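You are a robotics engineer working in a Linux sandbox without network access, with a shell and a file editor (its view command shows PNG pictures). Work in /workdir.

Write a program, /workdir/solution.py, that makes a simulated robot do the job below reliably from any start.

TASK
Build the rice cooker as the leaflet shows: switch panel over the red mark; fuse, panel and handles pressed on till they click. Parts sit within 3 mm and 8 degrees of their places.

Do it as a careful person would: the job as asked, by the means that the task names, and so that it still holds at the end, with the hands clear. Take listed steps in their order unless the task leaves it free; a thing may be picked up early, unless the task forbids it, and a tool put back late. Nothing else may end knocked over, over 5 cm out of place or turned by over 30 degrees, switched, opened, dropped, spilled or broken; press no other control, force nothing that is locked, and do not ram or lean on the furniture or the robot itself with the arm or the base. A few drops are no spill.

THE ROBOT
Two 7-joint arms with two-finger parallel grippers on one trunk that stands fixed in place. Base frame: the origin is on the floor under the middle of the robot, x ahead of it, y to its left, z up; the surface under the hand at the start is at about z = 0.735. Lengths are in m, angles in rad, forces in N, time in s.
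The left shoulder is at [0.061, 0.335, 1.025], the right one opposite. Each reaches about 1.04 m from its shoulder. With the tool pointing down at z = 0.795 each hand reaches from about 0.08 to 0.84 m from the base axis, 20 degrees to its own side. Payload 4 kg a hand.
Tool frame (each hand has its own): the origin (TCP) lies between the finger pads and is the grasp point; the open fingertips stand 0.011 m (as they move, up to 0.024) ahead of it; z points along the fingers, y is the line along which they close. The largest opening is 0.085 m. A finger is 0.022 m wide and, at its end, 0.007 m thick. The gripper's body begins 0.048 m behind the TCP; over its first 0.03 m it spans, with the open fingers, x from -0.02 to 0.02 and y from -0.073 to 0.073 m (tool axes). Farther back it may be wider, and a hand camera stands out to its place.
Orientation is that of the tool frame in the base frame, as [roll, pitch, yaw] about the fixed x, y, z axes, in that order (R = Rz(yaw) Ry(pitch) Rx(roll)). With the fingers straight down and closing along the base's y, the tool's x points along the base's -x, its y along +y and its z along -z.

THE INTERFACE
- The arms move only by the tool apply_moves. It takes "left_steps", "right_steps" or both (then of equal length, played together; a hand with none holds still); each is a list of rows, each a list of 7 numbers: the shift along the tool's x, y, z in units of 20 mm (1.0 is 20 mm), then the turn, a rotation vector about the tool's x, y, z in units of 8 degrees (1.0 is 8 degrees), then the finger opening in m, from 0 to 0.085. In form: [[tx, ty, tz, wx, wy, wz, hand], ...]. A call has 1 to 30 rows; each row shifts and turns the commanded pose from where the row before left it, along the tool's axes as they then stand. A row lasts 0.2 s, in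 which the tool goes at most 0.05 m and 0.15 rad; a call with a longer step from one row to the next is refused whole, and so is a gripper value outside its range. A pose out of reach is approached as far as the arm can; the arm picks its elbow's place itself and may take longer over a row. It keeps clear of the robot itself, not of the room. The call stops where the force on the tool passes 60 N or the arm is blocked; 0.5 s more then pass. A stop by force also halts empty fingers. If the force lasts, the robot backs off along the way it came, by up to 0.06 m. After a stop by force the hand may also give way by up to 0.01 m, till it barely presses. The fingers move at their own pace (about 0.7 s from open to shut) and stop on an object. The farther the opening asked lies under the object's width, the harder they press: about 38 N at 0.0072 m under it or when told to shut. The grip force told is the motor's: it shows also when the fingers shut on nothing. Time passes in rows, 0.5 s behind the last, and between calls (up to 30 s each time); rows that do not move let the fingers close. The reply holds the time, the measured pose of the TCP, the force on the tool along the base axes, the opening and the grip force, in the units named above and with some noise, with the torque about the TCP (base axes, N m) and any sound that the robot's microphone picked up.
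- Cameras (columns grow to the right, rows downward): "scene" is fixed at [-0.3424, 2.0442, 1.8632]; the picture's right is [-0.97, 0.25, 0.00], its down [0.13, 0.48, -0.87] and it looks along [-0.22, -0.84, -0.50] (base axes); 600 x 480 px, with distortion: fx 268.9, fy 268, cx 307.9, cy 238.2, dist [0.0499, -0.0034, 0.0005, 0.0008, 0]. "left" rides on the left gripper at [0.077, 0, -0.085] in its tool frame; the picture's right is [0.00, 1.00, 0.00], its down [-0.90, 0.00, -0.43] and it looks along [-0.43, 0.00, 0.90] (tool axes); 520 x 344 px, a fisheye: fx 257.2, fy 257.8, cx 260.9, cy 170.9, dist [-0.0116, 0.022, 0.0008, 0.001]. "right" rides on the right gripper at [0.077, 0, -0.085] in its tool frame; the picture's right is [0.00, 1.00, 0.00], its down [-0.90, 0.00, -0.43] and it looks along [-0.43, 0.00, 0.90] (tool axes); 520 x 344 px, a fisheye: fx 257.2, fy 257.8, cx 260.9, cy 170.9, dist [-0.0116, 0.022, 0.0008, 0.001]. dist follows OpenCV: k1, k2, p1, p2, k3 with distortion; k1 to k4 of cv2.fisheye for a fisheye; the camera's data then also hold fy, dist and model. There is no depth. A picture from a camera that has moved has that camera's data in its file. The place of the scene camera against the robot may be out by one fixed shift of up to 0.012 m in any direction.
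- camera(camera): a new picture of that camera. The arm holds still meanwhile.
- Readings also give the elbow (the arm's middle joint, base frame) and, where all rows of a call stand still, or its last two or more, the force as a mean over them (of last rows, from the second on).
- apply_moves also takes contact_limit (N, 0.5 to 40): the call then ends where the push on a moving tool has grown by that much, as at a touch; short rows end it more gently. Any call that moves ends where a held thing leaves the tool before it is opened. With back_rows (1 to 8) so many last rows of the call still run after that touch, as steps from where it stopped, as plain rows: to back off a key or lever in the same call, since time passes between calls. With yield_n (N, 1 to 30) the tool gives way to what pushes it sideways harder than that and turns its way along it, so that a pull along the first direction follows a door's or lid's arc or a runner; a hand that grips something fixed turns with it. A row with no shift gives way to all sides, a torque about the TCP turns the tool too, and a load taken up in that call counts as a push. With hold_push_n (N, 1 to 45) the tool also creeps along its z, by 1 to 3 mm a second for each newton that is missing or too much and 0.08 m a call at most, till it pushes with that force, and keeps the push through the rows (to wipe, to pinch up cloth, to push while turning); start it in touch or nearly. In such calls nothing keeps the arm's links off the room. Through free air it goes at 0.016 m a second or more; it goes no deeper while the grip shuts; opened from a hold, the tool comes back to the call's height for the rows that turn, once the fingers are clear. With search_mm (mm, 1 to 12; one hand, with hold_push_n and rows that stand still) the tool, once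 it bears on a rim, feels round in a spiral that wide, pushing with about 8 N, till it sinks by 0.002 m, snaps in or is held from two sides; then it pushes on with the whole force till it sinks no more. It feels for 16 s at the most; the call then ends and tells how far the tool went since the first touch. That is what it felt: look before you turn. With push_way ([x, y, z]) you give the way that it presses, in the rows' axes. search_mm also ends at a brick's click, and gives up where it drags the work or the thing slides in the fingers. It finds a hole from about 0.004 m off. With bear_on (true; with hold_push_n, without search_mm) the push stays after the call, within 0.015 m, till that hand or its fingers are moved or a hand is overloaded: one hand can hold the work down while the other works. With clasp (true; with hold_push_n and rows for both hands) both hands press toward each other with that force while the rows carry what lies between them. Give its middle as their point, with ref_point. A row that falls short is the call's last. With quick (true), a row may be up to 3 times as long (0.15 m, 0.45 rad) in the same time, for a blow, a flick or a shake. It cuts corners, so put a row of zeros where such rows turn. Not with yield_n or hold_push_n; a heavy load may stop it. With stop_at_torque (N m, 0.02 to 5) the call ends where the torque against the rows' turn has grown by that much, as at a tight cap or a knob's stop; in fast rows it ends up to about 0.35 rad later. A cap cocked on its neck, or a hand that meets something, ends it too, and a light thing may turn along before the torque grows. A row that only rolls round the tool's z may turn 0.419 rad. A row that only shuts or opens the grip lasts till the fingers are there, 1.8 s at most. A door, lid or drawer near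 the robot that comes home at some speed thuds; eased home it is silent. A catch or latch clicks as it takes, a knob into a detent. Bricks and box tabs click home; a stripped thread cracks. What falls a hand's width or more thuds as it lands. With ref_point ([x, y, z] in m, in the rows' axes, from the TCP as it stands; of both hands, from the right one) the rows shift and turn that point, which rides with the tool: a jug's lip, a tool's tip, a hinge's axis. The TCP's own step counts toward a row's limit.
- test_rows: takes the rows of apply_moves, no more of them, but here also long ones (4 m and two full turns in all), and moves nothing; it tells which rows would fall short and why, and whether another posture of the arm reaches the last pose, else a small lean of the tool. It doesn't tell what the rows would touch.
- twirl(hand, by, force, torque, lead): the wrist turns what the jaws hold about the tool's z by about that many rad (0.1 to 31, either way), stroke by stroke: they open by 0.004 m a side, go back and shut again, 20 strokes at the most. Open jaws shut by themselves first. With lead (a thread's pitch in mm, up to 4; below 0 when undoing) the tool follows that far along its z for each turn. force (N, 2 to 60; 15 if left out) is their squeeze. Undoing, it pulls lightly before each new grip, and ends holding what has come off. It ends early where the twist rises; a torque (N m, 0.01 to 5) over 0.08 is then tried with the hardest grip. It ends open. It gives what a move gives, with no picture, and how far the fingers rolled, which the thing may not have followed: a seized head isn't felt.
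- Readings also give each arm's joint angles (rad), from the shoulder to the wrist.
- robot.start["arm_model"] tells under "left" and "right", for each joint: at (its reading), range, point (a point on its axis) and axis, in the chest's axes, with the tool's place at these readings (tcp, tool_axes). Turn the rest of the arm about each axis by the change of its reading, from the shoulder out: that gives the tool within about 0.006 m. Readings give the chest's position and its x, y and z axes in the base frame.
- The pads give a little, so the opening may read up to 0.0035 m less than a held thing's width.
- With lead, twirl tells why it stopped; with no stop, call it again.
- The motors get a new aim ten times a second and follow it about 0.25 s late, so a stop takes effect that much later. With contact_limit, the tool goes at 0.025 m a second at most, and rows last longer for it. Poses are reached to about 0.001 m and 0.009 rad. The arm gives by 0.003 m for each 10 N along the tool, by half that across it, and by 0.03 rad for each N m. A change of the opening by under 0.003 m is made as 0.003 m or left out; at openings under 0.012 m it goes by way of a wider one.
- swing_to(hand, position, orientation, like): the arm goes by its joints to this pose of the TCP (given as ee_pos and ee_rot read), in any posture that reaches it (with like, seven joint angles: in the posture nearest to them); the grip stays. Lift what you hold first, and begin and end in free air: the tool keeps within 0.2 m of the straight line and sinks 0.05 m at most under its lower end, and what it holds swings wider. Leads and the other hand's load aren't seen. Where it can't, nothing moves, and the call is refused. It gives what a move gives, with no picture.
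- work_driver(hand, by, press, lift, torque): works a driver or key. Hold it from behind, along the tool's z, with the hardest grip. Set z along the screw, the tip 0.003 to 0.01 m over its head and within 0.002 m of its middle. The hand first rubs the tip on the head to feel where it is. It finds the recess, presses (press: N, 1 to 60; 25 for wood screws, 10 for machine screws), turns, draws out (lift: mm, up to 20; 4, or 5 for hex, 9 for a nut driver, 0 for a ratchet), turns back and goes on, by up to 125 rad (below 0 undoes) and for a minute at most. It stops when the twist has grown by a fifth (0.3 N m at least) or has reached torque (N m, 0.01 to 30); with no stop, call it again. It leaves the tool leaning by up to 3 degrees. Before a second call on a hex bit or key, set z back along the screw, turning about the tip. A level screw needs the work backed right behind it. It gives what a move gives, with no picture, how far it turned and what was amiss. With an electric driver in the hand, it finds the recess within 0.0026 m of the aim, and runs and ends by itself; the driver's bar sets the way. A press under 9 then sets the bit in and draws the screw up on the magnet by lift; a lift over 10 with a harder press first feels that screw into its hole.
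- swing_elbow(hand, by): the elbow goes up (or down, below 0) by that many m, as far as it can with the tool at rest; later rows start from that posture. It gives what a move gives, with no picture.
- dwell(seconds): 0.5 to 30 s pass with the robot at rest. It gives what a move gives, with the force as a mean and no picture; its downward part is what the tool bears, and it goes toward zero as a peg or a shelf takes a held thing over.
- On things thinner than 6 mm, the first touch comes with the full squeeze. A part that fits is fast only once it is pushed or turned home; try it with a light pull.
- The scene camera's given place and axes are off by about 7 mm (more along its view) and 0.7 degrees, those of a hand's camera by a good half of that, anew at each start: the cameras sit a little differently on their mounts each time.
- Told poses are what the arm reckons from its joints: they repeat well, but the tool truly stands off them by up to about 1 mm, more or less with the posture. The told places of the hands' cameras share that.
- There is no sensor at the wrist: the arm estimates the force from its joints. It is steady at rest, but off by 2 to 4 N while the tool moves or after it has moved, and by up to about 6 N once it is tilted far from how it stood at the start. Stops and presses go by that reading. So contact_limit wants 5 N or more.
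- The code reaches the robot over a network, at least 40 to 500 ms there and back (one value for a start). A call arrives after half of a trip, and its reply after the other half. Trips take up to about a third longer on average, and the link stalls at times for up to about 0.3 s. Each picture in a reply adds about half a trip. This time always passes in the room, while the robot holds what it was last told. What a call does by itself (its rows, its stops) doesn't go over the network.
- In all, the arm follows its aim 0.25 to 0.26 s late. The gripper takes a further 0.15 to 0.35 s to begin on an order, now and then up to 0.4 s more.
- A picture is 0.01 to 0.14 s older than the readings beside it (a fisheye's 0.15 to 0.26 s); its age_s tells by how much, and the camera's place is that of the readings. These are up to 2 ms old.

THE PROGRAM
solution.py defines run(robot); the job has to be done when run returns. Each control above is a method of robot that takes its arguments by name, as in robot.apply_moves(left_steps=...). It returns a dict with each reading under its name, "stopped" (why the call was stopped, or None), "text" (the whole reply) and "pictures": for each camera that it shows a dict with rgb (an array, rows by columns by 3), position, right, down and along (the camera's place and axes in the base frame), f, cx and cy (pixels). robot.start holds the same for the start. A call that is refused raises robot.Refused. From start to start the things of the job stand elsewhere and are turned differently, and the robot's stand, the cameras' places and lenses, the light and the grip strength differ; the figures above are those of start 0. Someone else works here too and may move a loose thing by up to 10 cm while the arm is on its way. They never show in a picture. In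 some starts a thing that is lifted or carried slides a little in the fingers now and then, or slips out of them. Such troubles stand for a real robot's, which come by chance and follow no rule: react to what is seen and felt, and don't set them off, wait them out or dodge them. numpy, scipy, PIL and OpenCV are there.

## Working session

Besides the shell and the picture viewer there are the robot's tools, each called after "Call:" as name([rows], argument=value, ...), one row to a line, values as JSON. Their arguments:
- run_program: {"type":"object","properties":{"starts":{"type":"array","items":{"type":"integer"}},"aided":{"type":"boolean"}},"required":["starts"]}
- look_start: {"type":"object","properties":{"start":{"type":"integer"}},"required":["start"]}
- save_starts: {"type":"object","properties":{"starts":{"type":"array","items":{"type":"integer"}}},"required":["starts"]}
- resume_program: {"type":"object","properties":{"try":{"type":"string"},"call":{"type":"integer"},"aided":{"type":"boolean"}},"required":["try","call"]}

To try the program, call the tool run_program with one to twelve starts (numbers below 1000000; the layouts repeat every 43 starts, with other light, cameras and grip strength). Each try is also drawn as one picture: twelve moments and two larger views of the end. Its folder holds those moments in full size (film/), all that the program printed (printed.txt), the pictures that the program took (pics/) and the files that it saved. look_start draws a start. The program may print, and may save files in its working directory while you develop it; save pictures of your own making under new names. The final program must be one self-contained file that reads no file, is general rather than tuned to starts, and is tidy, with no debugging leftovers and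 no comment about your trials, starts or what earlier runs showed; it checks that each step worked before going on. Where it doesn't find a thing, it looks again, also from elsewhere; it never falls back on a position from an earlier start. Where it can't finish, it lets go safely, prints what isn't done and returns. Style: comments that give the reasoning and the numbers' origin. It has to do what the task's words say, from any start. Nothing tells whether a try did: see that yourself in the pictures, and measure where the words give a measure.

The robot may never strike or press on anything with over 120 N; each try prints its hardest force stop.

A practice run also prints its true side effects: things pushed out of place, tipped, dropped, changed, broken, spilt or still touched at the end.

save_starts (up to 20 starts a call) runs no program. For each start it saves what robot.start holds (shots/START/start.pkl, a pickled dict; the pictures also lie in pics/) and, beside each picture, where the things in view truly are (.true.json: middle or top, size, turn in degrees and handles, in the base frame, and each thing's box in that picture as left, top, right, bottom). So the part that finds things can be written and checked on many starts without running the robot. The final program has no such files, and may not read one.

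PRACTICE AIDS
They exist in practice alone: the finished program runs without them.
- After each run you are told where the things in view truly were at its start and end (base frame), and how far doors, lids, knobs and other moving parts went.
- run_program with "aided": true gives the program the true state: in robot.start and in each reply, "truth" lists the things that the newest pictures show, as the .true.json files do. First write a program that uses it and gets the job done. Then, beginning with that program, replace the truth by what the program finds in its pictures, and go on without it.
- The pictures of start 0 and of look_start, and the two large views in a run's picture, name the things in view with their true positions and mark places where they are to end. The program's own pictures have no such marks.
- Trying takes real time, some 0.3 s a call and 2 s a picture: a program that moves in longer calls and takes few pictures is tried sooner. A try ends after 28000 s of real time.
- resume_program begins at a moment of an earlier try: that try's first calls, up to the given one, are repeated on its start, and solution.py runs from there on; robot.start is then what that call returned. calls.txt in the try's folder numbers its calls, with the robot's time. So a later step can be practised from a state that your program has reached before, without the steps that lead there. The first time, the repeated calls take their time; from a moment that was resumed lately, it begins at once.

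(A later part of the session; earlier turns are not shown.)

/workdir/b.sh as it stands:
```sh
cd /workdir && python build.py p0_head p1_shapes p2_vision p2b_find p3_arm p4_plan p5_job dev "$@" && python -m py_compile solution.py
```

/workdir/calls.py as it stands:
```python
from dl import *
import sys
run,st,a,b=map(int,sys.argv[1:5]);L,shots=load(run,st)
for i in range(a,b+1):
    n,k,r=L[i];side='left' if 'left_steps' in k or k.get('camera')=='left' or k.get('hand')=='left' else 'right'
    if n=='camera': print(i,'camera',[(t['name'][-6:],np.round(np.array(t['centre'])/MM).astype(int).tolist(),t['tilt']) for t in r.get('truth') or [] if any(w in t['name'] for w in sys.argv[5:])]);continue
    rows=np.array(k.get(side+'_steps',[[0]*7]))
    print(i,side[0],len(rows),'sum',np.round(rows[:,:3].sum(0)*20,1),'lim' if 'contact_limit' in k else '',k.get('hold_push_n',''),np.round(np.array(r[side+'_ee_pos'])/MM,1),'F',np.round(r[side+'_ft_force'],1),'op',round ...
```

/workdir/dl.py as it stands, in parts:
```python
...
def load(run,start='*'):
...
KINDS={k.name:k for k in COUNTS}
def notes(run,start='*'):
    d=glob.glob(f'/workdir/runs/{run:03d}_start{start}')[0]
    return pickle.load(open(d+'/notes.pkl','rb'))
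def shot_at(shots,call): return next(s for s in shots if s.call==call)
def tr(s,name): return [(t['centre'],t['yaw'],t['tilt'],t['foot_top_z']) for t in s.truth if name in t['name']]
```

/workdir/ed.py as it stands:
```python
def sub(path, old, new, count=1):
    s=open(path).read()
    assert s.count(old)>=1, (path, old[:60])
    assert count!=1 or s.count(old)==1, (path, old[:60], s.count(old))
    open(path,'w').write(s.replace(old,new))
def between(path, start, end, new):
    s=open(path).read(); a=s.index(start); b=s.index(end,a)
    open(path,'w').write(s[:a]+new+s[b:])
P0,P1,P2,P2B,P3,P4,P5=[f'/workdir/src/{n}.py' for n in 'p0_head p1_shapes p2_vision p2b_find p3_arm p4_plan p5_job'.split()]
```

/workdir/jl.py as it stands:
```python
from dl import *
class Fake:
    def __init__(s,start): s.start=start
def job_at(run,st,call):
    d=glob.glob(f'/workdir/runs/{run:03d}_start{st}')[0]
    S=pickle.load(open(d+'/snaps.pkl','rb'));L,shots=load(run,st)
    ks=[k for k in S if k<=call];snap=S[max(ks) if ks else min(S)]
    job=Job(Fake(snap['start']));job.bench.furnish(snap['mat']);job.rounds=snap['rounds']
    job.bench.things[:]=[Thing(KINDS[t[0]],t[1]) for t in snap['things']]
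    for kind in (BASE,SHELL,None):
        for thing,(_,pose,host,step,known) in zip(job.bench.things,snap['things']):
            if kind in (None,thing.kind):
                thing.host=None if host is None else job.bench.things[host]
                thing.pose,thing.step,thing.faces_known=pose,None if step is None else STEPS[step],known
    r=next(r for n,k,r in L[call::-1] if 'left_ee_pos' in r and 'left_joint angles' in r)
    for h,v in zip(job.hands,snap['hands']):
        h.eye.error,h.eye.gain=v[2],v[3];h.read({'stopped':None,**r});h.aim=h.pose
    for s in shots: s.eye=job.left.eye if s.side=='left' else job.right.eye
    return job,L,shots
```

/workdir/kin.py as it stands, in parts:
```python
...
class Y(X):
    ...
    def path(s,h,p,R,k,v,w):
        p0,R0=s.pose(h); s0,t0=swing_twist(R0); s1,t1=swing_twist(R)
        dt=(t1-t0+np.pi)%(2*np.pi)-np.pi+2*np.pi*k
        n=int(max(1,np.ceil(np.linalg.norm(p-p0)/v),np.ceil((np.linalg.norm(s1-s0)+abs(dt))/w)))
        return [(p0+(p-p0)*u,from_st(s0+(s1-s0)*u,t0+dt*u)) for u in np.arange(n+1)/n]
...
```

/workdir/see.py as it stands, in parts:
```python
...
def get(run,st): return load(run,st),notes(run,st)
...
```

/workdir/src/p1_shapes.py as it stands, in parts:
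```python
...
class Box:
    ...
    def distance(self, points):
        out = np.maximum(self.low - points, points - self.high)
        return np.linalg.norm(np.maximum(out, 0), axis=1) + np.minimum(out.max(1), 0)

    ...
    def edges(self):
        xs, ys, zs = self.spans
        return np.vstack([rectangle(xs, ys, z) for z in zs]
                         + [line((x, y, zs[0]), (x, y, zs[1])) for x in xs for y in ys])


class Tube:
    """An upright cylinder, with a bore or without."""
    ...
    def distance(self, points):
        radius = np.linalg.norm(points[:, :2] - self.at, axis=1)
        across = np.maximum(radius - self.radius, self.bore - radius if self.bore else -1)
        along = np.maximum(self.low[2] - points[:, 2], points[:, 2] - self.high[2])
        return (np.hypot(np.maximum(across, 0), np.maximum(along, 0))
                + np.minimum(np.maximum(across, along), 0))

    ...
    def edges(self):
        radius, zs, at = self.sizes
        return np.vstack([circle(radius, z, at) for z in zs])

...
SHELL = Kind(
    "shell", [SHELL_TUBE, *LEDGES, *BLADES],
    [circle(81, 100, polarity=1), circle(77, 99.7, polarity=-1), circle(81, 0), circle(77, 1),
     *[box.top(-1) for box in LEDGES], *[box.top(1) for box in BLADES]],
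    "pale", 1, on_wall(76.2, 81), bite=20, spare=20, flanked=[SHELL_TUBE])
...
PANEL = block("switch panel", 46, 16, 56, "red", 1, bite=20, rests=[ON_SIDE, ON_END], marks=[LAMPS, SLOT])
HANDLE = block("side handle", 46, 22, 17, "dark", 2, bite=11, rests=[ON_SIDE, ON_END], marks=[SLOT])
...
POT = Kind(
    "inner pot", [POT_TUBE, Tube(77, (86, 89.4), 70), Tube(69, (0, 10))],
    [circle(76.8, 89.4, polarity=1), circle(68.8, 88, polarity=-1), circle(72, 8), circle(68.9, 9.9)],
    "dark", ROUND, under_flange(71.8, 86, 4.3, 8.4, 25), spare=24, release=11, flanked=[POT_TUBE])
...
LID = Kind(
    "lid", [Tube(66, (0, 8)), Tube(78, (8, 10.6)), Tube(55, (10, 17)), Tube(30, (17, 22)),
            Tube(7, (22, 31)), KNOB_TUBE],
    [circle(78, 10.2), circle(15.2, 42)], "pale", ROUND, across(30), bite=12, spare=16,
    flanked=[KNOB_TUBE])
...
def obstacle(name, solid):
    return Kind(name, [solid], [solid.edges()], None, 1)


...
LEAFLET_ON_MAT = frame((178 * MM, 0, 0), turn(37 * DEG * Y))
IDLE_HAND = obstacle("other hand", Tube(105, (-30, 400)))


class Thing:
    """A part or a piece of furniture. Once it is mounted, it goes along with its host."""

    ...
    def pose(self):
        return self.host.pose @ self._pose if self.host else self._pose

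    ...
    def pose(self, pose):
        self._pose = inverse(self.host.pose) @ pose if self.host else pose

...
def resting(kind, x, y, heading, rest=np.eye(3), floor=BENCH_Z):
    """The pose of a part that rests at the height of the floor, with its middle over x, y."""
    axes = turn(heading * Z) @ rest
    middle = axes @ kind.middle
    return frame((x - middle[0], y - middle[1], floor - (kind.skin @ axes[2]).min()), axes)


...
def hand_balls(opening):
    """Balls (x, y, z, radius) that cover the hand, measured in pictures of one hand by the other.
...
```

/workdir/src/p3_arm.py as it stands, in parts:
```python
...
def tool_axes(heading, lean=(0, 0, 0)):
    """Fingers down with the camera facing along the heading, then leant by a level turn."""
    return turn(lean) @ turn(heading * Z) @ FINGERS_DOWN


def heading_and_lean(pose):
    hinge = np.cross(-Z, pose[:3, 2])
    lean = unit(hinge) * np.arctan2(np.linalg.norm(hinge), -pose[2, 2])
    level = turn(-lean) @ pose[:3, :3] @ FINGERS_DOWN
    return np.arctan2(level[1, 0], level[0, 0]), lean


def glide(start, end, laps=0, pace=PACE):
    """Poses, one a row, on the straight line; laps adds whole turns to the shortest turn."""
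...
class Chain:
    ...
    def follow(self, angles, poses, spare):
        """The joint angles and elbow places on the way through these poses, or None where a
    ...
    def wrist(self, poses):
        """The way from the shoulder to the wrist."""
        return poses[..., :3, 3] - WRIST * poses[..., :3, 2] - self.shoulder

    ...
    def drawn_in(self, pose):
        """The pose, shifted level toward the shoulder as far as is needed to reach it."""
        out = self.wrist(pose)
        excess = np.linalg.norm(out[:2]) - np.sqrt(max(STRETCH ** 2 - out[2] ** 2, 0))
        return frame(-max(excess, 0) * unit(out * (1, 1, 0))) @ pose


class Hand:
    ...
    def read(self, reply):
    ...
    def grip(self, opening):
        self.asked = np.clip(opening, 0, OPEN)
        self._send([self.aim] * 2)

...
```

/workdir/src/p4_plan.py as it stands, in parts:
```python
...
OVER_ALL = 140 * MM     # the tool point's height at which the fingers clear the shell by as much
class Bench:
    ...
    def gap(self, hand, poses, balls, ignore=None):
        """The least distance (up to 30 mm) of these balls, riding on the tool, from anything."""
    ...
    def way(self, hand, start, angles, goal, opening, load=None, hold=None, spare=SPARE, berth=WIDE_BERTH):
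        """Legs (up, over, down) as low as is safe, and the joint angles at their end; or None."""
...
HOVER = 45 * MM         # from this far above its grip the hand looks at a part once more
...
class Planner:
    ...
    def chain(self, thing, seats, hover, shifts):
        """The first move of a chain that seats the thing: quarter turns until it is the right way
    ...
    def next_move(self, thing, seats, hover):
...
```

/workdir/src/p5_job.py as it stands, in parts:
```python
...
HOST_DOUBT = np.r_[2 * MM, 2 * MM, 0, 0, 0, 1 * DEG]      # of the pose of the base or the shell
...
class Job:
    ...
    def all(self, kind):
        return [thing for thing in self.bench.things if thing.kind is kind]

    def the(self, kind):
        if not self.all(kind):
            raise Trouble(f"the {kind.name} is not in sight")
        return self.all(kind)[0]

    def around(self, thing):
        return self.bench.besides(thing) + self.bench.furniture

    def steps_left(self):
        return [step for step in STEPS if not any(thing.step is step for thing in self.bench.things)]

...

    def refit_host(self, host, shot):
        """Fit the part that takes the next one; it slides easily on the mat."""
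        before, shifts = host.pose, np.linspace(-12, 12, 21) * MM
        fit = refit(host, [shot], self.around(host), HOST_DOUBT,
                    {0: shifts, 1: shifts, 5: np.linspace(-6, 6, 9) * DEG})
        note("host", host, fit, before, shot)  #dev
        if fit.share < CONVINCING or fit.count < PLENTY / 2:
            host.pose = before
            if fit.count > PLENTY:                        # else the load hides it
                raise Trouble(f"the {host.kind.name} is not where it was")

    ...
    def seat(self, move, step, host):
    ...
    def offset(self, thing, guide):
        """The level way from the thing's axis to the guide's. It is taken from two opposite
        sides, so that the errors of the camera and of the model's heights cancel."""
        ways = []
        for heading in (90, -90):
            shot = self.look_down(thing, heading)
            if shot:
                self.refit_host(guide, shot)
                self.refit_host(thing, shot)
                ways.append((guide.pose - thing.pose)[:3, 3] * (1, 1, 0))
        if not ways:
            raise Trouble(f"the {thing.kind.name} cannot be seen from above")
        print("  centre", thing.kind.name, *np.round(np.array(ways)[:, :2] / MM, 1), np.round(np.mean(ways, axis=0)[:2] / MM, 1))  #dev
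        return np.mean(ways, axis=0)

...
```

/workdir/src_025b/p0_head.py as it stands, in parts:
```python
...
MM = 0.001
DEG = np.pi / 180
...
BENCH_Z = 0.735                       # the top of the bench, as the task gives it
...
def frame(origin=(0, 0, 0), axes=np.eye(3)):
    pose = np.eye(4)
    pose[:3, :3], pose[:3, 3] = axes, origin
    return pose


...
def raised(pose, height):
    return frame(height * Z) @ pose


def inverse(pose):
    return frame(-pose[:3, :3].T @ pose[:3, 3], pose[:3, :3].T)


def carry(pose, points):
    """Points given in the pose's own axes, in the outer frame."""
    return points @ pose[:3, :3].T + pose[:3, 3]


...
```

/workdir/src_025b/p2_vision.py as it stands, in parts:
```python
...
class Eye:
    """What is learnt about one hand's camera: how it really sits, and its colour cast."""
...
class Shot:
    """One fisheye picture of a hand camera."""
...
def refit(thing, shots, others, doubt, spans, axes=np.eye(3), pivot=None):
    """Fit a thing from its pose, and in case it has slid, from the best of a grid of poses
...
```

View /workdir/v/a.png

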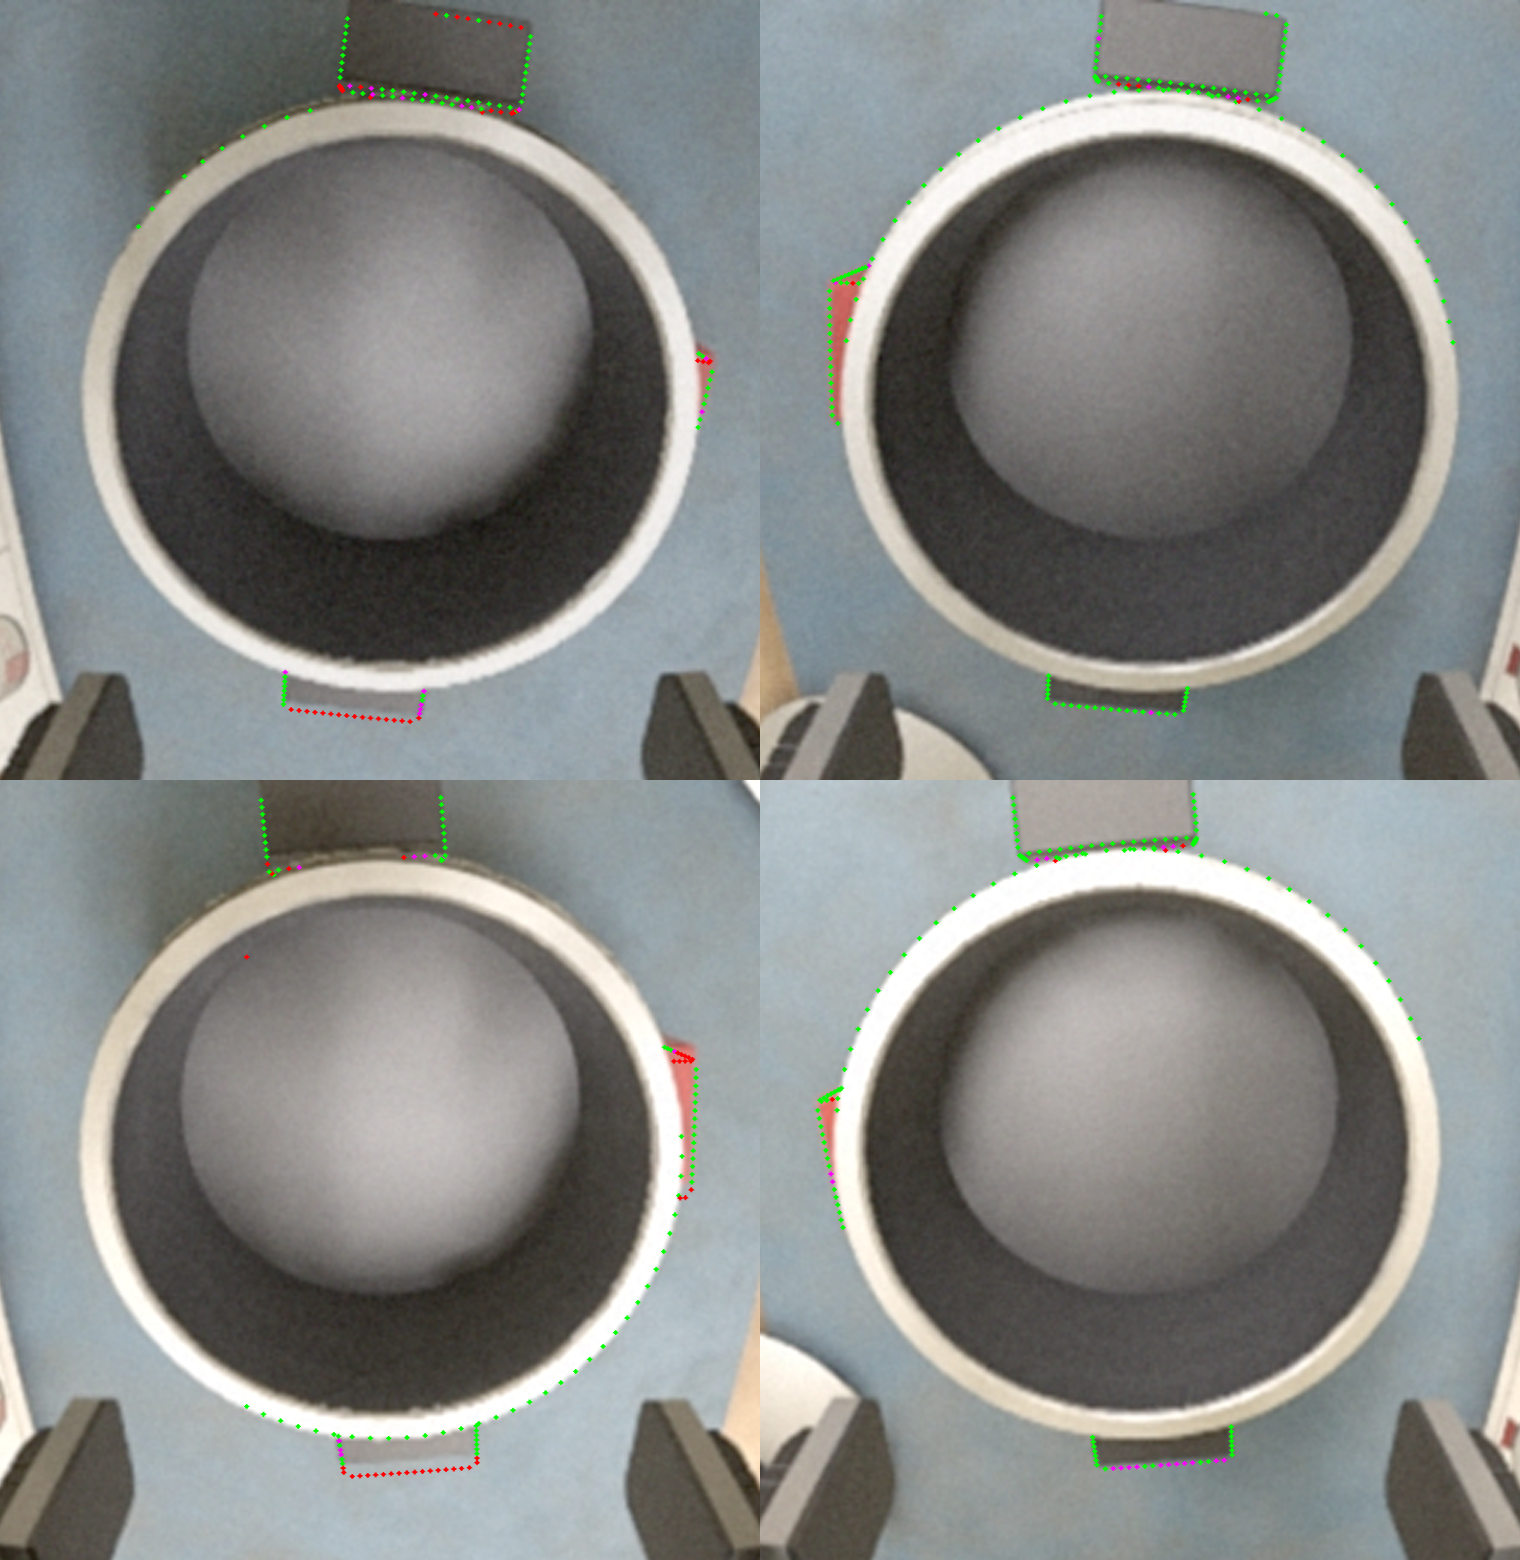

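```bash
cd /workdir && cat > t56.py <<'E'
from see import *
import re,os
if not os.path.exists('rims.pkl'):
  D=[]
  for d in sorted(glob.glob('runs/02*_start*')):
    run,st=map(int,re.findall(r'(\d+)_start(\d+)',d)[0])
    if run==22: continue
    (L,shots),N=get(run,st)
    for n in N:
        if n[1]=='host' and n[2]=='shell':
            pot=[p for a,p in n[6] if a=='inner pot']
            if not pot or np.linalg.norm(pot[0][:3,3]-n[3][:3,3])>.04: continue
            s=shot_at(shots,n[0]);tr=[t for t in L[n[0]][2].get('truth') or [] if t['name']=='rice cooker shell']
            if not tr: continue
            nxt=[m for m in N if m[0]==n[0] and m[1]=='host' and m[2] in('inner pot','lid')]
            op=float([r for _,_,r in L[:n[0]] if s.side+'_opening' in r][-1][s.side+'_opening'])
            D.append((run,st,n[0],s.picture,n[5],n[7],n[4],n[3],n[6],tr[0],op,nxt[0][2] if nxt else 'other',s.side))
    get.cache_clear()
  pickle.dump(D,open('rims.pkl','wb'))
D=pickle.load(open('rims.pkl','rb'))
R=float(sys.argv[1]);SH=obstacle('s',Tube(R,(78,79),73))
res={}
for run,st,call,pic,err,gain,before,after,others,t,op,what,side in D:
    if side!='right' or (len(sys.argv)>2 and run<24): continue
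    eye=Eye();eye.error,eye.gain=err,gain
    s=Shot(pic,eye,op);th=Thing(SHELL,before);O=[Thing(KINDS[a],p) for a,p in others]
    for o in O:
        if o.kind in(HANDLE,PANEL) : p=o.pose;th.pose=after;o.host=th;o.pose=p;th.pose=before
        if o.kind is POT and what=='lid' and 0: pass
    if R: O+=[Thing(SH,o.pose) for o in O if o.kind is POT]
    shifts=np.linspace(-12,12,21)*MM
    f=refit(th,[s],O,HOST_DOUBT,{0:shifts,1:shifts,5:np.linspace(-6,6,9)*DEG})
    e=(t['centre']-carry(th.pose,(SHELL.low+SHELL.high)/2))[:2]/MM
    h=round(heading_and_lean(s.tool)[0]/DEG/90)
    res.setdefault((what,h if what!='other' else 0),[]).append([*e,f.share,f.count])
for k,v in sorted(res.items()):
    v=np.array(v);print(k,len(v),v.mean(0).round(2),v.std(0).round(2),'min',v.min(0).round(2),'max',v[:,:2].max(0).round(1))
E
(python t56.py 0 x; python t56.py 88 x) 2>&1
```

```text
('inner pot', -1) 69 [  0.44   0.67   0.9  156.86] [ 0.64  0.56  0.04 14.18] min [ -0.56  -0.43   0.78 132.  ] max [1.7 1.7]
('inner pot', 1) 69 [  0.13  -2.01   0.74 145.86] [ 0.64  1.3   0.11 14.85] min [ -0.87  -5.14   0.5  104.  ] max [1.8 0.4]
('lid', -1) 33 [  0.36   0.44   0.89 155.  ] [ 0.63  0.7   0.05 21.74] min [ -0.53  -0.74   0.74 104.  ] max [1.8 1.7]
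('lid', 1) 33 [  0.17  -1.05   0.86 148.7 ] [ 0.56  1.13  0.1  17.35] min [ -0.59  -5.32   0.48 107.  ] max [1.7 0.4]
('other', 0) 68 [  0.39   0.28   0.86 198.25] [ 0.64  0.57  0.06 82.68] min [-1.46 -1.1   0.74  9.  ] max [1.9 1.5]
('inner pot', -1) 69 [ 0.44 -0.95  0.93 40.94] [ 0.63  1.25  0.15 10.54] min [-0.75 -4.92  0.36 27.  ] max [1.5 1.1]
('inner pot', 1) 69 [ 0.25  0.19  0.99 38.46] [0.62 0.58 0.03 8.68] min [-0.49 -1.    0.89 27.  ] max [2.  1.4]
('lid', -1) 33 [ 0.38 -0.49  0.96 56.03] [ 0.6   1.06  0.04 12.93] min [-0.57 -2.7   0.84 42.  ] max [1.8 1.2]
('lid', 1) 33 [ 0.15 -0.31  0.97 56.64] [ 0.53  0.52  0.04 12.96] min [-0.64 -1.17  0.86 36.  ] max [1.6 0.8]
('other', 0) 68 [ 0.32  0.24  0.94 98.75] [ 0.57  0.55  0.06 68.71] min [-1.46 -1.07  0.77  1.  ] max [1.5 1.3]
```

```bash
cd /workdir && sed -e 's/^R=float(sys.argv\[1\]);/SHELL.edges=SHELL.edges[SHELL.edges[:,2]<.099];R=0;/' -e "s/obstacle('s',Tube(R,(78,79),73))/0/" t56.py > t57.py && python t57.py 0 x
```

```text
('inner pot', -1) 69 [  0.36   0.33   0.89 120.06] [ 0.64  0.56  0.04 13.56] min [-0.67 -0.83  0.74 94.  ] max [1.6 1.4]
('inner pot', 1) 69 [  0.17  -0.59   0.85 115.96] [0.59 0.74 0.07 7.7 ] min [-0.58 -3.28  0.58 90.  ] max [1.8 0.7]
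('lid', -1) 33 [  0.32   0.27   0.89 133.09] [ 0.61  0.7   0.05 15.39] min [ -0.57  -0.92   0.74 104.  ] max [1.8 1.6]
('lid', 1) 33 [  0.12  -0.88   0.86 130.33] [ 0.54  1.08  0.1  12.25] min [ -0.65  -5.32   0.48 102.  ] max [1.6 0.5]
('other', 0) 68 [  0.38   0.29   0.89 156.87] [ 0.65  0.55  0.06 61.09] min [-1.46 -1.13  0.76  1.  ] max [1.9 1.4]
```

```bash
cd /workdir && cat > t58.py <<'E'
from see import *
D=pickle.load(open('rims.pkl','rb'))
R=float(sys.argv[1]);SH=obstacle('s',Tube(R,(88,89),73))
if sys.argv[2]=='n': SHELL.edges=SHELL.edges[SHELL.edges[:,2]<.099]
res={};last={}
for run,st,call,pic,err,gain,before,after,others,t,op,what,side in D:
    if side!='right' or run<24: continue
    eye=Eye();eye.error,eye.gain=err,gain
    before=last.get((run,st),before)
    s=Shot(pic,eye,op);th=Thing(SHELL,before);O=[Thing(KINDS[a],p) for a,p in others]
    for o in O:
        if o.kind in(HANDLE,PANEL) : p=o.pose;th.pose=after;o.host=th;o.pose=p;th.pose=before
    if R: O+=[Thing(SH,o.pose) for o in O if o.kind is POT]
    shifts=np.linspace(-12,12,21)*MM
    f=refit(th,[s],O,HOST_DOUBT,{0:shifts,1:shifts,5:np.linspace(-6,6,9)*DEG})
    if f.count>25: last[run,st]=th.pose
    e=(t['centre']-carry(th.pose,(SHELL.low+SHELL.high)/2))[:2]/MM
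    h=round(heading_and_lean(s.tool)[0]/DEG/90)
    res.setdefault((what,h if what!='other' else 0),[]).append([*e,f.share,f.count])
print(sys.argv[1:])
for k,v in sorted(res.items()):
    v=np.array(v);print(k,len(v),v.mean(0).round(2),v.std(0).round(2),'min',v.min(0).round(2),'max',v[:,:2].max(0).round(1))
E
(python t58.py 80 r > o1; python t58.py 82 r >o3) & (python t58.py 80 n > o2; python t58.py 0 n > o4); wait; cat o1 o2 o3 o4
```

```text
['80', 'r']
('inner pot', -1) 69 [ 0.38  0.34  0.93 97.93] [ 0.63  0.55  0.05 19.04] min [-0.68 -0.91  0.77 66.  ] max [1.6 1.3]
('inner pot', 1) 69 [ 0.2  -0.51  0.89 91.96] [ 0.57  0.83  0.07 15.25] min [-0.53 -4.23  0.57 54.  ] max [1.8 0.8]
('lid', -1) 33 [  0.34   0.3    0.9  132.73] [ 0.61  0.72  0.05 23.04] min [-0.55 -0.99  0.75 97.  ] max [1.8 1.6]
('lid', 1) 33 [  0.14  -1.21   0.82 130.45] [ 0.53  1.32  0.14 19.71] min [-0.6  -5.14  0.49 98.  ] max [1.6 0.4]
('other', 0) 68 [  0.42   0.26   0.88 176.54] [ 0.63  0.56  0.06 79.89] min [-1.46 -1.16  0.75  9.  ] max [1.9 1.4]
['80', 'n']
('inner pot', -1) 69 [ 0.37  0.29  0.93 94.78] [ 0.63  0.55  0.05 16.49] min [-0.67 -0.91  0.77 66.  ] max [1.6 1.3]
('inner pot', 1) 69 [ 0.21 -0.46  0.89 89.23] [ 0.58  0.69  0.07 11.7 ] min [-0.53 -3.21  0.57 53.  ] max [1.8 0.7]
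('lid', -1) 33 [  0.33   0.26   0.9  126.67] [ 0.62  0.7   0.06 17.43] min [-0.55 -0.98  0.74 97.  ] max [1.8 1.7]
('lid', 1) 33 [  0.13  -1.08   0.85 125.  ] [ 0.52  1.2   0.12 14.86] min [-0.65 -4.6   0.54 95.  ] max [1.6 0.5]
('other', 0) 68 [  0.4    0.28   0.9  150.82] [ 0.65  0.57  0.05 61.4 ] min [-1.46 -1.17  0.78  1.  ] max [2.  1.5]
['82', 'r']
('inner pot', -1) 69 [ 0.42  0.1   0.95 63.65] [ 0.62  0.62  0.07 15.82] min [-0.66 -1.6   0.69 39.  ] max [1.7 1.3]
('inner pot', 1) 69 [ 0.22 -0.24  0.94 61.32] [ 0.58  0.57  0.04 13.04] min [-0.51 -1.14  0.86 33.  ] max [1.8 1. ]
('lid', -1) 33 [  0.31   0.11   0.95 100.61] [ 0.6   0.69  0.06 19.65] min [-0.6  -1.04  0.75 75.  ] max [1.7 1.3]
('lid', 1) 33 [  0.17  -0.7    0.92 101.06] [ 0.53  1.06  0.1  15.47] min [-0.63 -5.72  0.44 69.  ] max [1.6 0.7]
('other', 0) 68 [  0.41   0.18   0.89 147.88] [ 0.65  0.7   0.08 82.82] min [-1.46 -3.12  0.44  1.  ] max [2.2 1.4]
['0', 'n']
('inner pot', -1) 69 [  0.36   0.35   0.89 120.17] [ 0.64  0.56  0.05 13.49] min [-0.67 -0.83  0.73 94.  ] max [1.6 1.4]
('inner pot', 1) 69 [  0.17  -0.62   0.85 116.04] [0.59 0.74 0.07 7.74] min [-0.58 -3.29  0.59 89.  ] max [1.8 0.7]
('lid', -1) 33 [  0.32   0.27   0.89 133.27] [ 0.61  0.7   0.05 15.23] min [ -0.56  -0.93   0.74 104.  ] max [1.8 1.7]
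('lid', 1) 33 [  0.11  -0.94   0.86 130.  ] [ 0.54  1.15  0.1  12.85] min [ -0.66  -4.44   0.54 100.  ] max [1.6 0.5]
('other', 0) 68 [  0.4    0.29   0.89 156.88] [ 0.65  0.56  0.06 61.04] min [-1.46 -1.13  0.76  1.  ] max [1.9 1.4]
```

```bash
cd /workdir && sed -e "s/^    if R: O+=.*/    O+=[Thing(SH,o.pose) for o in O if o.kind is POT]+[Thing(obstacle('s',Tube(float(sys.argv[3]),(9,10),73)),o.pose) for o in O if o.kind is LID]/" -e "s/if side!='right' or run<24/if side!='right' or run<21 or what=='other'/" -e "s/before=last.get((run,st),before)/before=last.get((run,st),before) if what!='lid' or (run,st,1) in last else before;last[run,st,int(what=='lid')]=0/" t58.py > t59.py; (python t59.py 82 r 82 > o1) & python t59.py 82.5 r 83.5 > o2; wait; cat o1 o2
```

```text
['82', 'r', '82']
('inner pot', -1) 96 [ 0.44  0.13  0.95 62.28] [ 0.58  0.62  0.07 16.08] min [-0.67 -1.6   0.7  30.  ] max [1.7 1.5]
('inner pot', 1) 96 [ 0.24 -0.19  0.95 60.85] [ 0.53  0.58  0.04 16.33] min [-0.53 -1.54  0.82 27.  ] max [1.8 1.4]
('lid', -1) 47 [ 0.34  0.09  0.96 77.43] [ 0.54  0.74  0.07 21.6 ] min [-0.6  -1.5   0.68 35.  ] max [1.8 1.6]
('lid', 1) 47 [ 0.22 -0.3   0.96 74.72] [ 0.61  0.56  0.07 16.42] min [-0.64 -1.38  0.51 43.  ] max [2.9 1. ]
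['82.5', 'r', '83.5']
('inner pot', -1) 96 [ 0.44 -0.01  0.95 55.62] [ 0.59  0.68  0.07 15.23] min [-0.77 -1.77  0.69 26.  ] max [1.7 1.5]
('inner pot', 1) 96 [ 0.24 -0.12  0.96 54.39] [ 0.53  0.57  0.03 16.11] min [-0.58 -1.09  0.85 26.  ] max [1.8 1.4]
('lid', -1) 47 [ 0.45 -0.17  0.94 57.6 ] [ 0.69  0.92  0.08 16.72] min [-0.58 -2.53  0.59 35.  ] max [3.3 1.3]
('lid', 1) 47 [ 0.2  -0.19  0.97 55.79] [ 0.58  0.58  0.07 16.51] min [-0.55 -1.17  0.59 31.  ] max [2.5 1.3]
```

```bash
cd /workdir && cat > e11.py <<'E'
from ed import *
sub(P1,'''IDLE_HAND = obstacle("other hand", Tube(105, (-30, 400)))
''','''IDLE_HAND = obstacle("other hand", Tube(105, (-30, 400)))
# The bright brims of pot and lid are easily taken for the shell's rim in their shadow,
# so they count as hiding what lies within 5 mm of them.
BRIMS = {POT: obstacle("brim", Tube(82, (88, 89), 73)), LID: obstacle("brim", Tube(82, (9, 10), 73))}
''')
sub(P5,'''    def refit_host(self, host, shot):''','''    def refit_host(self, host, shot, screens=()):''')
sub(P5,'''        fit = refit(host, [shot], self.around(host), HOST_DOUBT,
''','''        fit = refit(host, [shot], [*self.around(host), *screens], HOST_DOUBT,
''')
sub(P5,'''                self.refit_host(guide, shot)
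                self.refit_host(thing, shot)
''','''                self.refit_host(thing, shot)
                self.refit_host(guide, shot, [Thing(brim, other.pose) for kind, brim in BRIMS.items()
                                              for other in self.all(kind)])
''')
E
python e11.py && sh b.sh && cat > t60.py <<'E'
from jl import *
def why(job,h,goal,load=None,hold=None):
    b=job.bench
    for laps in(0,1,-1):
        poses=[*map(h.chain.drawn_in,glide(h.aim,goal,laps))]
        r=h.chain.follow(h.angles,poses,-3)
        A=np.array([h.chain.follow(h.angles,poses[:i+1],-3)[0] for i in range(0,len(poses),2)]) if r else None
        print(laps,r and (A.min(0).round(2),A.max(0).round(2),b.furniture[0].distance(r[1]).min().round(3)))
    print('stretch',np.linalg.norm(h.chain.wrist(goal)),np.linalg.norm(h.chain.wrist(h.aim)),'angles',h.angles)
    for spare,berth in((.2,18*MM),(-.3,6*MM)): print(bool(b.way(h,h.aim,h.angles,goal,h.opening,load,hold,spare,berth)))
job,L,shots=job_at(26,135,441);h=job.right
N=notes(26,135);n=[n for n in N if n[0]==441][-1]
p=job.the(PANEL);p.pose=n[3];hold=inverse(h.pose)@n[3]
g=resting(PANEL,.360,-.010,0)
for hd in range(0,360,30):
    g=resting(PANEL,.360,-.010,hd*DEG);t=raised(g@inverse(hold),HOVER)
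    if abs(heading_and_lean(t)[0]/DEG-120)<14: print(hd);why(job,h,t,p,hold)
job,L,shots=job_at(26,130,349);h=job.right
t=frame((.464,-.222,.875),tool_axes(-93*DEG))
print(h.angles, heading_and_lean(h.aim));why(job,h,t)
E
python t60.py; python calls.py 26 135 441 446;python calls.py 26 130 343 353
```

```text
210
0 (array([-0.19,  0.58, -0.78,  1.72, -0.22,  0.44, -2.39]), array([ 1.48,  0.89,  0.31,  2.  ,  0.47,  0.9 , -1.24]), np.float64(0.063))
1 (array([-0.46,  0.68, -1.72,  1.67,  0.51,  0.66, -2.32]), array([1.5 , 1.67, 0.3 , 1.99, 1.1 , 1.11, 3.89]), np.float64(-0.033))
-1 None
stretch 0.43061311756848747 0.5106111663746863 angles [ 1.525  0.974  0.333  1.651  0.487  1.004 -2.41 ]
False
False
[ 0.255  0.784 -0.072  1.206  0.147  0.927 -0.351] (np.float64(-3.118785502697893), array([ 0.0039, -0.241 ,  0.    ]))
0 (array([-0.12,  0.53, -0.54,  1.27,  0.17,  0.86, -0.25]), array([ 0.23,  0.76, -0.1 ,  1.85,  0.35,  0.92,  0.93]), np.float64(0.129))
1 None
-1 (array([ 0.27,  0.64, -0.04,  1.23, -0.74,  0.89, -4.18]), array([ 0.98,  0.77,  1.13,  1.87,  0.12,  1.06, -0.47]), np.float64(0.233))
stretch 0.44644571898496244 0.6065220429695556 angles [ 0.255  0.784 -0.072  1.206  0.147  0.927 -0.351]
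True
True
441 camera []
442 r 1 sum [ 18.3   0.1 -18.7]   [340.3   9.1 806.9] F [ 3.6 -0.1 -2. ] op 46.0 29  
443 r 25 sum [-33.4   0.4  34.8] lim  [341.1   8.7 760.9] F [ 1.4 -1.1  2. ] op 46.0 29 stopped in row 25 (right hand): the forc 
444 r 2 sum [0. 0. 0.]   [341.1   8.7 760.9] F [ 1.2 -0.8  0.9] op 51.9 0  
445 r 8 sum [ 31.1   0.  -32.5]   [340.8   8.7 805.9] F [ 3.9 -0.9 -0.1] op 51.9 0  
446 r 2 sum [0. 0. 0.]   [340.8   8.7 805.9] F [ 4.4 -1.3 -0.4] op 84.6 0  
343 camera []
344 l 14 sum [577.9 -93.7  -3.7]   [419.6 416.  904.3] F [ 0.7 -0.5 -0.1] op 85.2 0  
345 r 14 sum [  47.4 -313.2   42.9]   [ 692.6 -160.3  895.4] F [-2.7 -0.5  1.4] op 58.4 0  
346 camera []
347 r 1 sum [-0.2 -0.  -0.2]   [ 692.1 -160.6  895.9] F [-2.3 -0.5  1.3] op 58.4 0  
348 r 2 sum [0. 0. 0.]   [ 692.1 -160.6  895.9] F [-2.3 -0.4  1.4] op 58.4 0  
349 camera []
350 camera []
351 camera []
352 r 14 sum [ -50.5  214.4 -105.9]   [ 478.7 -299.5  974.4] F [ 0.4 -0.7 -0.7] op 85.2 0  
353 camera []
```

```bash
cd /workdir && cat > t61.py <<'E'
exec(open('t60.py').read().split("job,L")[0])
job,L,shots=job_at(26,130,343)
step=job.steps_left()[0];host=job.the(SHELL)
th=min(job.all(HANDLE),key=lambda t:np.linalg.norm(t.middle-[.464,-.222,.743]))
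seats=[host.pose@step.seat@a for a in step.kind.alike]
mv=job.planner.next_move(th,seats,step.hover)
h=job.right;h.read({'stopped':None,**L[348][2]});h.aim=h.pose
goal=raised(th.pose@mv.grip.pose,HOVER);print(heading_and_lean(goal),goal[:3,3])
t=h.chain.drawn_in(raised(goal,max(BENCH_Z+OVER_ALL-goal[2,3],0)));why(job,h,t)
print(job.bench.gap(h,[h.aim],hand_balls(h.opening)),job.bench.gap(h,[t],hand_balls(h.opening)))
for z in range(0,200,15):
    a,b=[h.chain.drawn_in(raised(p,max(.875+z*MM-p[2,3],0))) for p in(h.aim,t)]
    print(z,round(job.bench.gap(h,[a]+glide(a,b,0,12*MM),hand_balls(h.opening)),4),round(job.bench.gap(h,[h.aim]+glide(h.aim,a,0,12*MM),hand_balls(h.opening)),4),a[:3,3])
E
python t61.py
```

```text
(np.float64(-1.6200427592885118), array([ 0.244, -0.012,  0.   ])) [ 0.4636 -0.2216  0.8098]
0 (array([-0.37,  0.58, -0.69,  1.27,  0.16,  0.74, -0.25]), array([ 0.22,  0.75, -0.11,  1.87,  0.21,  0.9 ,  1.05]), np.float64(0.059))
1 None
-1 (array([ 0.26,  0.58, -0.05,  1.23, -0.87,  0.85, -4.08]), array([ 0.73,  0.77,  0.95,  1.95,  0.11,  1.05, -0.46]), np.float64(0.231))
stretch 0.4265373750373506 0.6065220429695556 angles [ 0.255  0.784 -0.072  1.206  0.147  0.927 -0.351]
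False
False
0.027033760675917975 0.026113776232105562
0 0.0076 0.027 [ 0.6921 -0.1606  0.8959]
15 0.0189 0.027 [ 0.6921 -0.1606  0.8959]
30 0.03 0.027 [ 0.6921 -0.1606  0.905 ]
45 0.03 0.027 [ 0.6921 -0.1606  0.92  ]
60 0.03 0.027 [ 0.6921 -0.1606  0.935 ]
75 0.03 0.027 [ 0.6921 -0.1606  0.95  ]
90 0.03 0.027 [ 0.6921 -0.1606  0.965 ]
105 0.03 0.027 [ 0.6921 -0.1606  0.98  ]
120 0.03 0.027 [ 0.6921 -0.1606  0.995 ]
135 0.03 0.027 [ 0.6921 -0.1606  1.01  ]
150 0.03 0.027 [ 0.6921 -0.1606  1.025 ]
165 0.03 0.027 [ 0.6921 -0.1606  1.04  ]
180 0.03 0.027 [ 0.6921 -0.1606  1.055 ]
195 0.03 0.027 [ 0.6921 -0.1606  1.07  ]
```

```bash
cd /workdir && ls && wc -l src/*.py && cat build.py b.sh g.sh
```

```text
__pycache__
b.sh
build.py
cal.pkl
cal0.pkl
cal2.pkl
calls.py
dl.py
e1.py
e10.py
e11.py
e2.py
e3.py
e4.py
e5.py
e6.py
e7.py
e8.py
e9.py
ed.py
f.py
fix_l0.npy
fix_r0.npy
g.sh
geo.py
jl.py
kin.py
lib.py
loads.pkl
m1.py
m2.py
m3.py
m4.py
m5.py
meas.py
mont.py
mounts.pkl
o1
o2
o3
o4
pics
raw.py
rims.pkl
runs
see.py
see2.py
shots
show.sh
solution.py
src
src_018b
src_019b
src_021b
src_025b
start0
t1.py
t10.py
t11.py
t12.py
t13.py
t14.py
t15.py
t16.py
t17.py
t18.py
t19.py
t2.py
t20.py
t21.py
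t22.py
t23.py
t24.py
t25.py
t26.py
t27.py
t28.py
t29.py
t3.py
t30.py
t31.py
t32.py
t33.py
t34.py
t35.py
t36.py
t37.py
t38.py
t39.py
t4.py
t40.py
t41.py
t42.py
t43.py
t44.py
t45.py
t46.py
t47.py
t48.py
t49.py
t5.py
t50.py
t51.py
t52.py
t53.py
t54.py
t55.py
t56.py
t57.py
t58.py
t59.py
t6.py
t60.py
t61.py
t7.py
t8.py
t9.py
tc.py
tf.py
tf2.py
tg.py
tm.py
tp.py
v
x_drop.py
xlib.py
   158 src/dev.py
    86 src/p0_head.py
   384 src/p1_shapes.py
   257 src/p2_vision.py
   226 src/p2b_find.py
   192 src/p3_arm.py
   324 src/p4_plan.py
   593 src/p5_job.py
    40 src/x.py
  2260 total
import sys
parts=sys.argv[1:]
open('/workdir/solution.py','w').write(''.join(open(f'/workdir/src/{p}.py').read() for p in parts))
cd /workdir && python build.py p0_head p1_shapes p2_vision p2b_find p3_arm p4_plan p5_job dev "$@" && python -m py_compile solution.py
python f.py "$@" | grep -v "load post\|load fuse\|load handle\|load sensor\|load panel\|load arm\|load spring\|^The rice" | sed 's/np.float64//g; s/  */ /g; s/; looking again//' | cut -c1-150 | awk '/^\[/{h=$0;next}{if(h){print h;h=""};print}'
```

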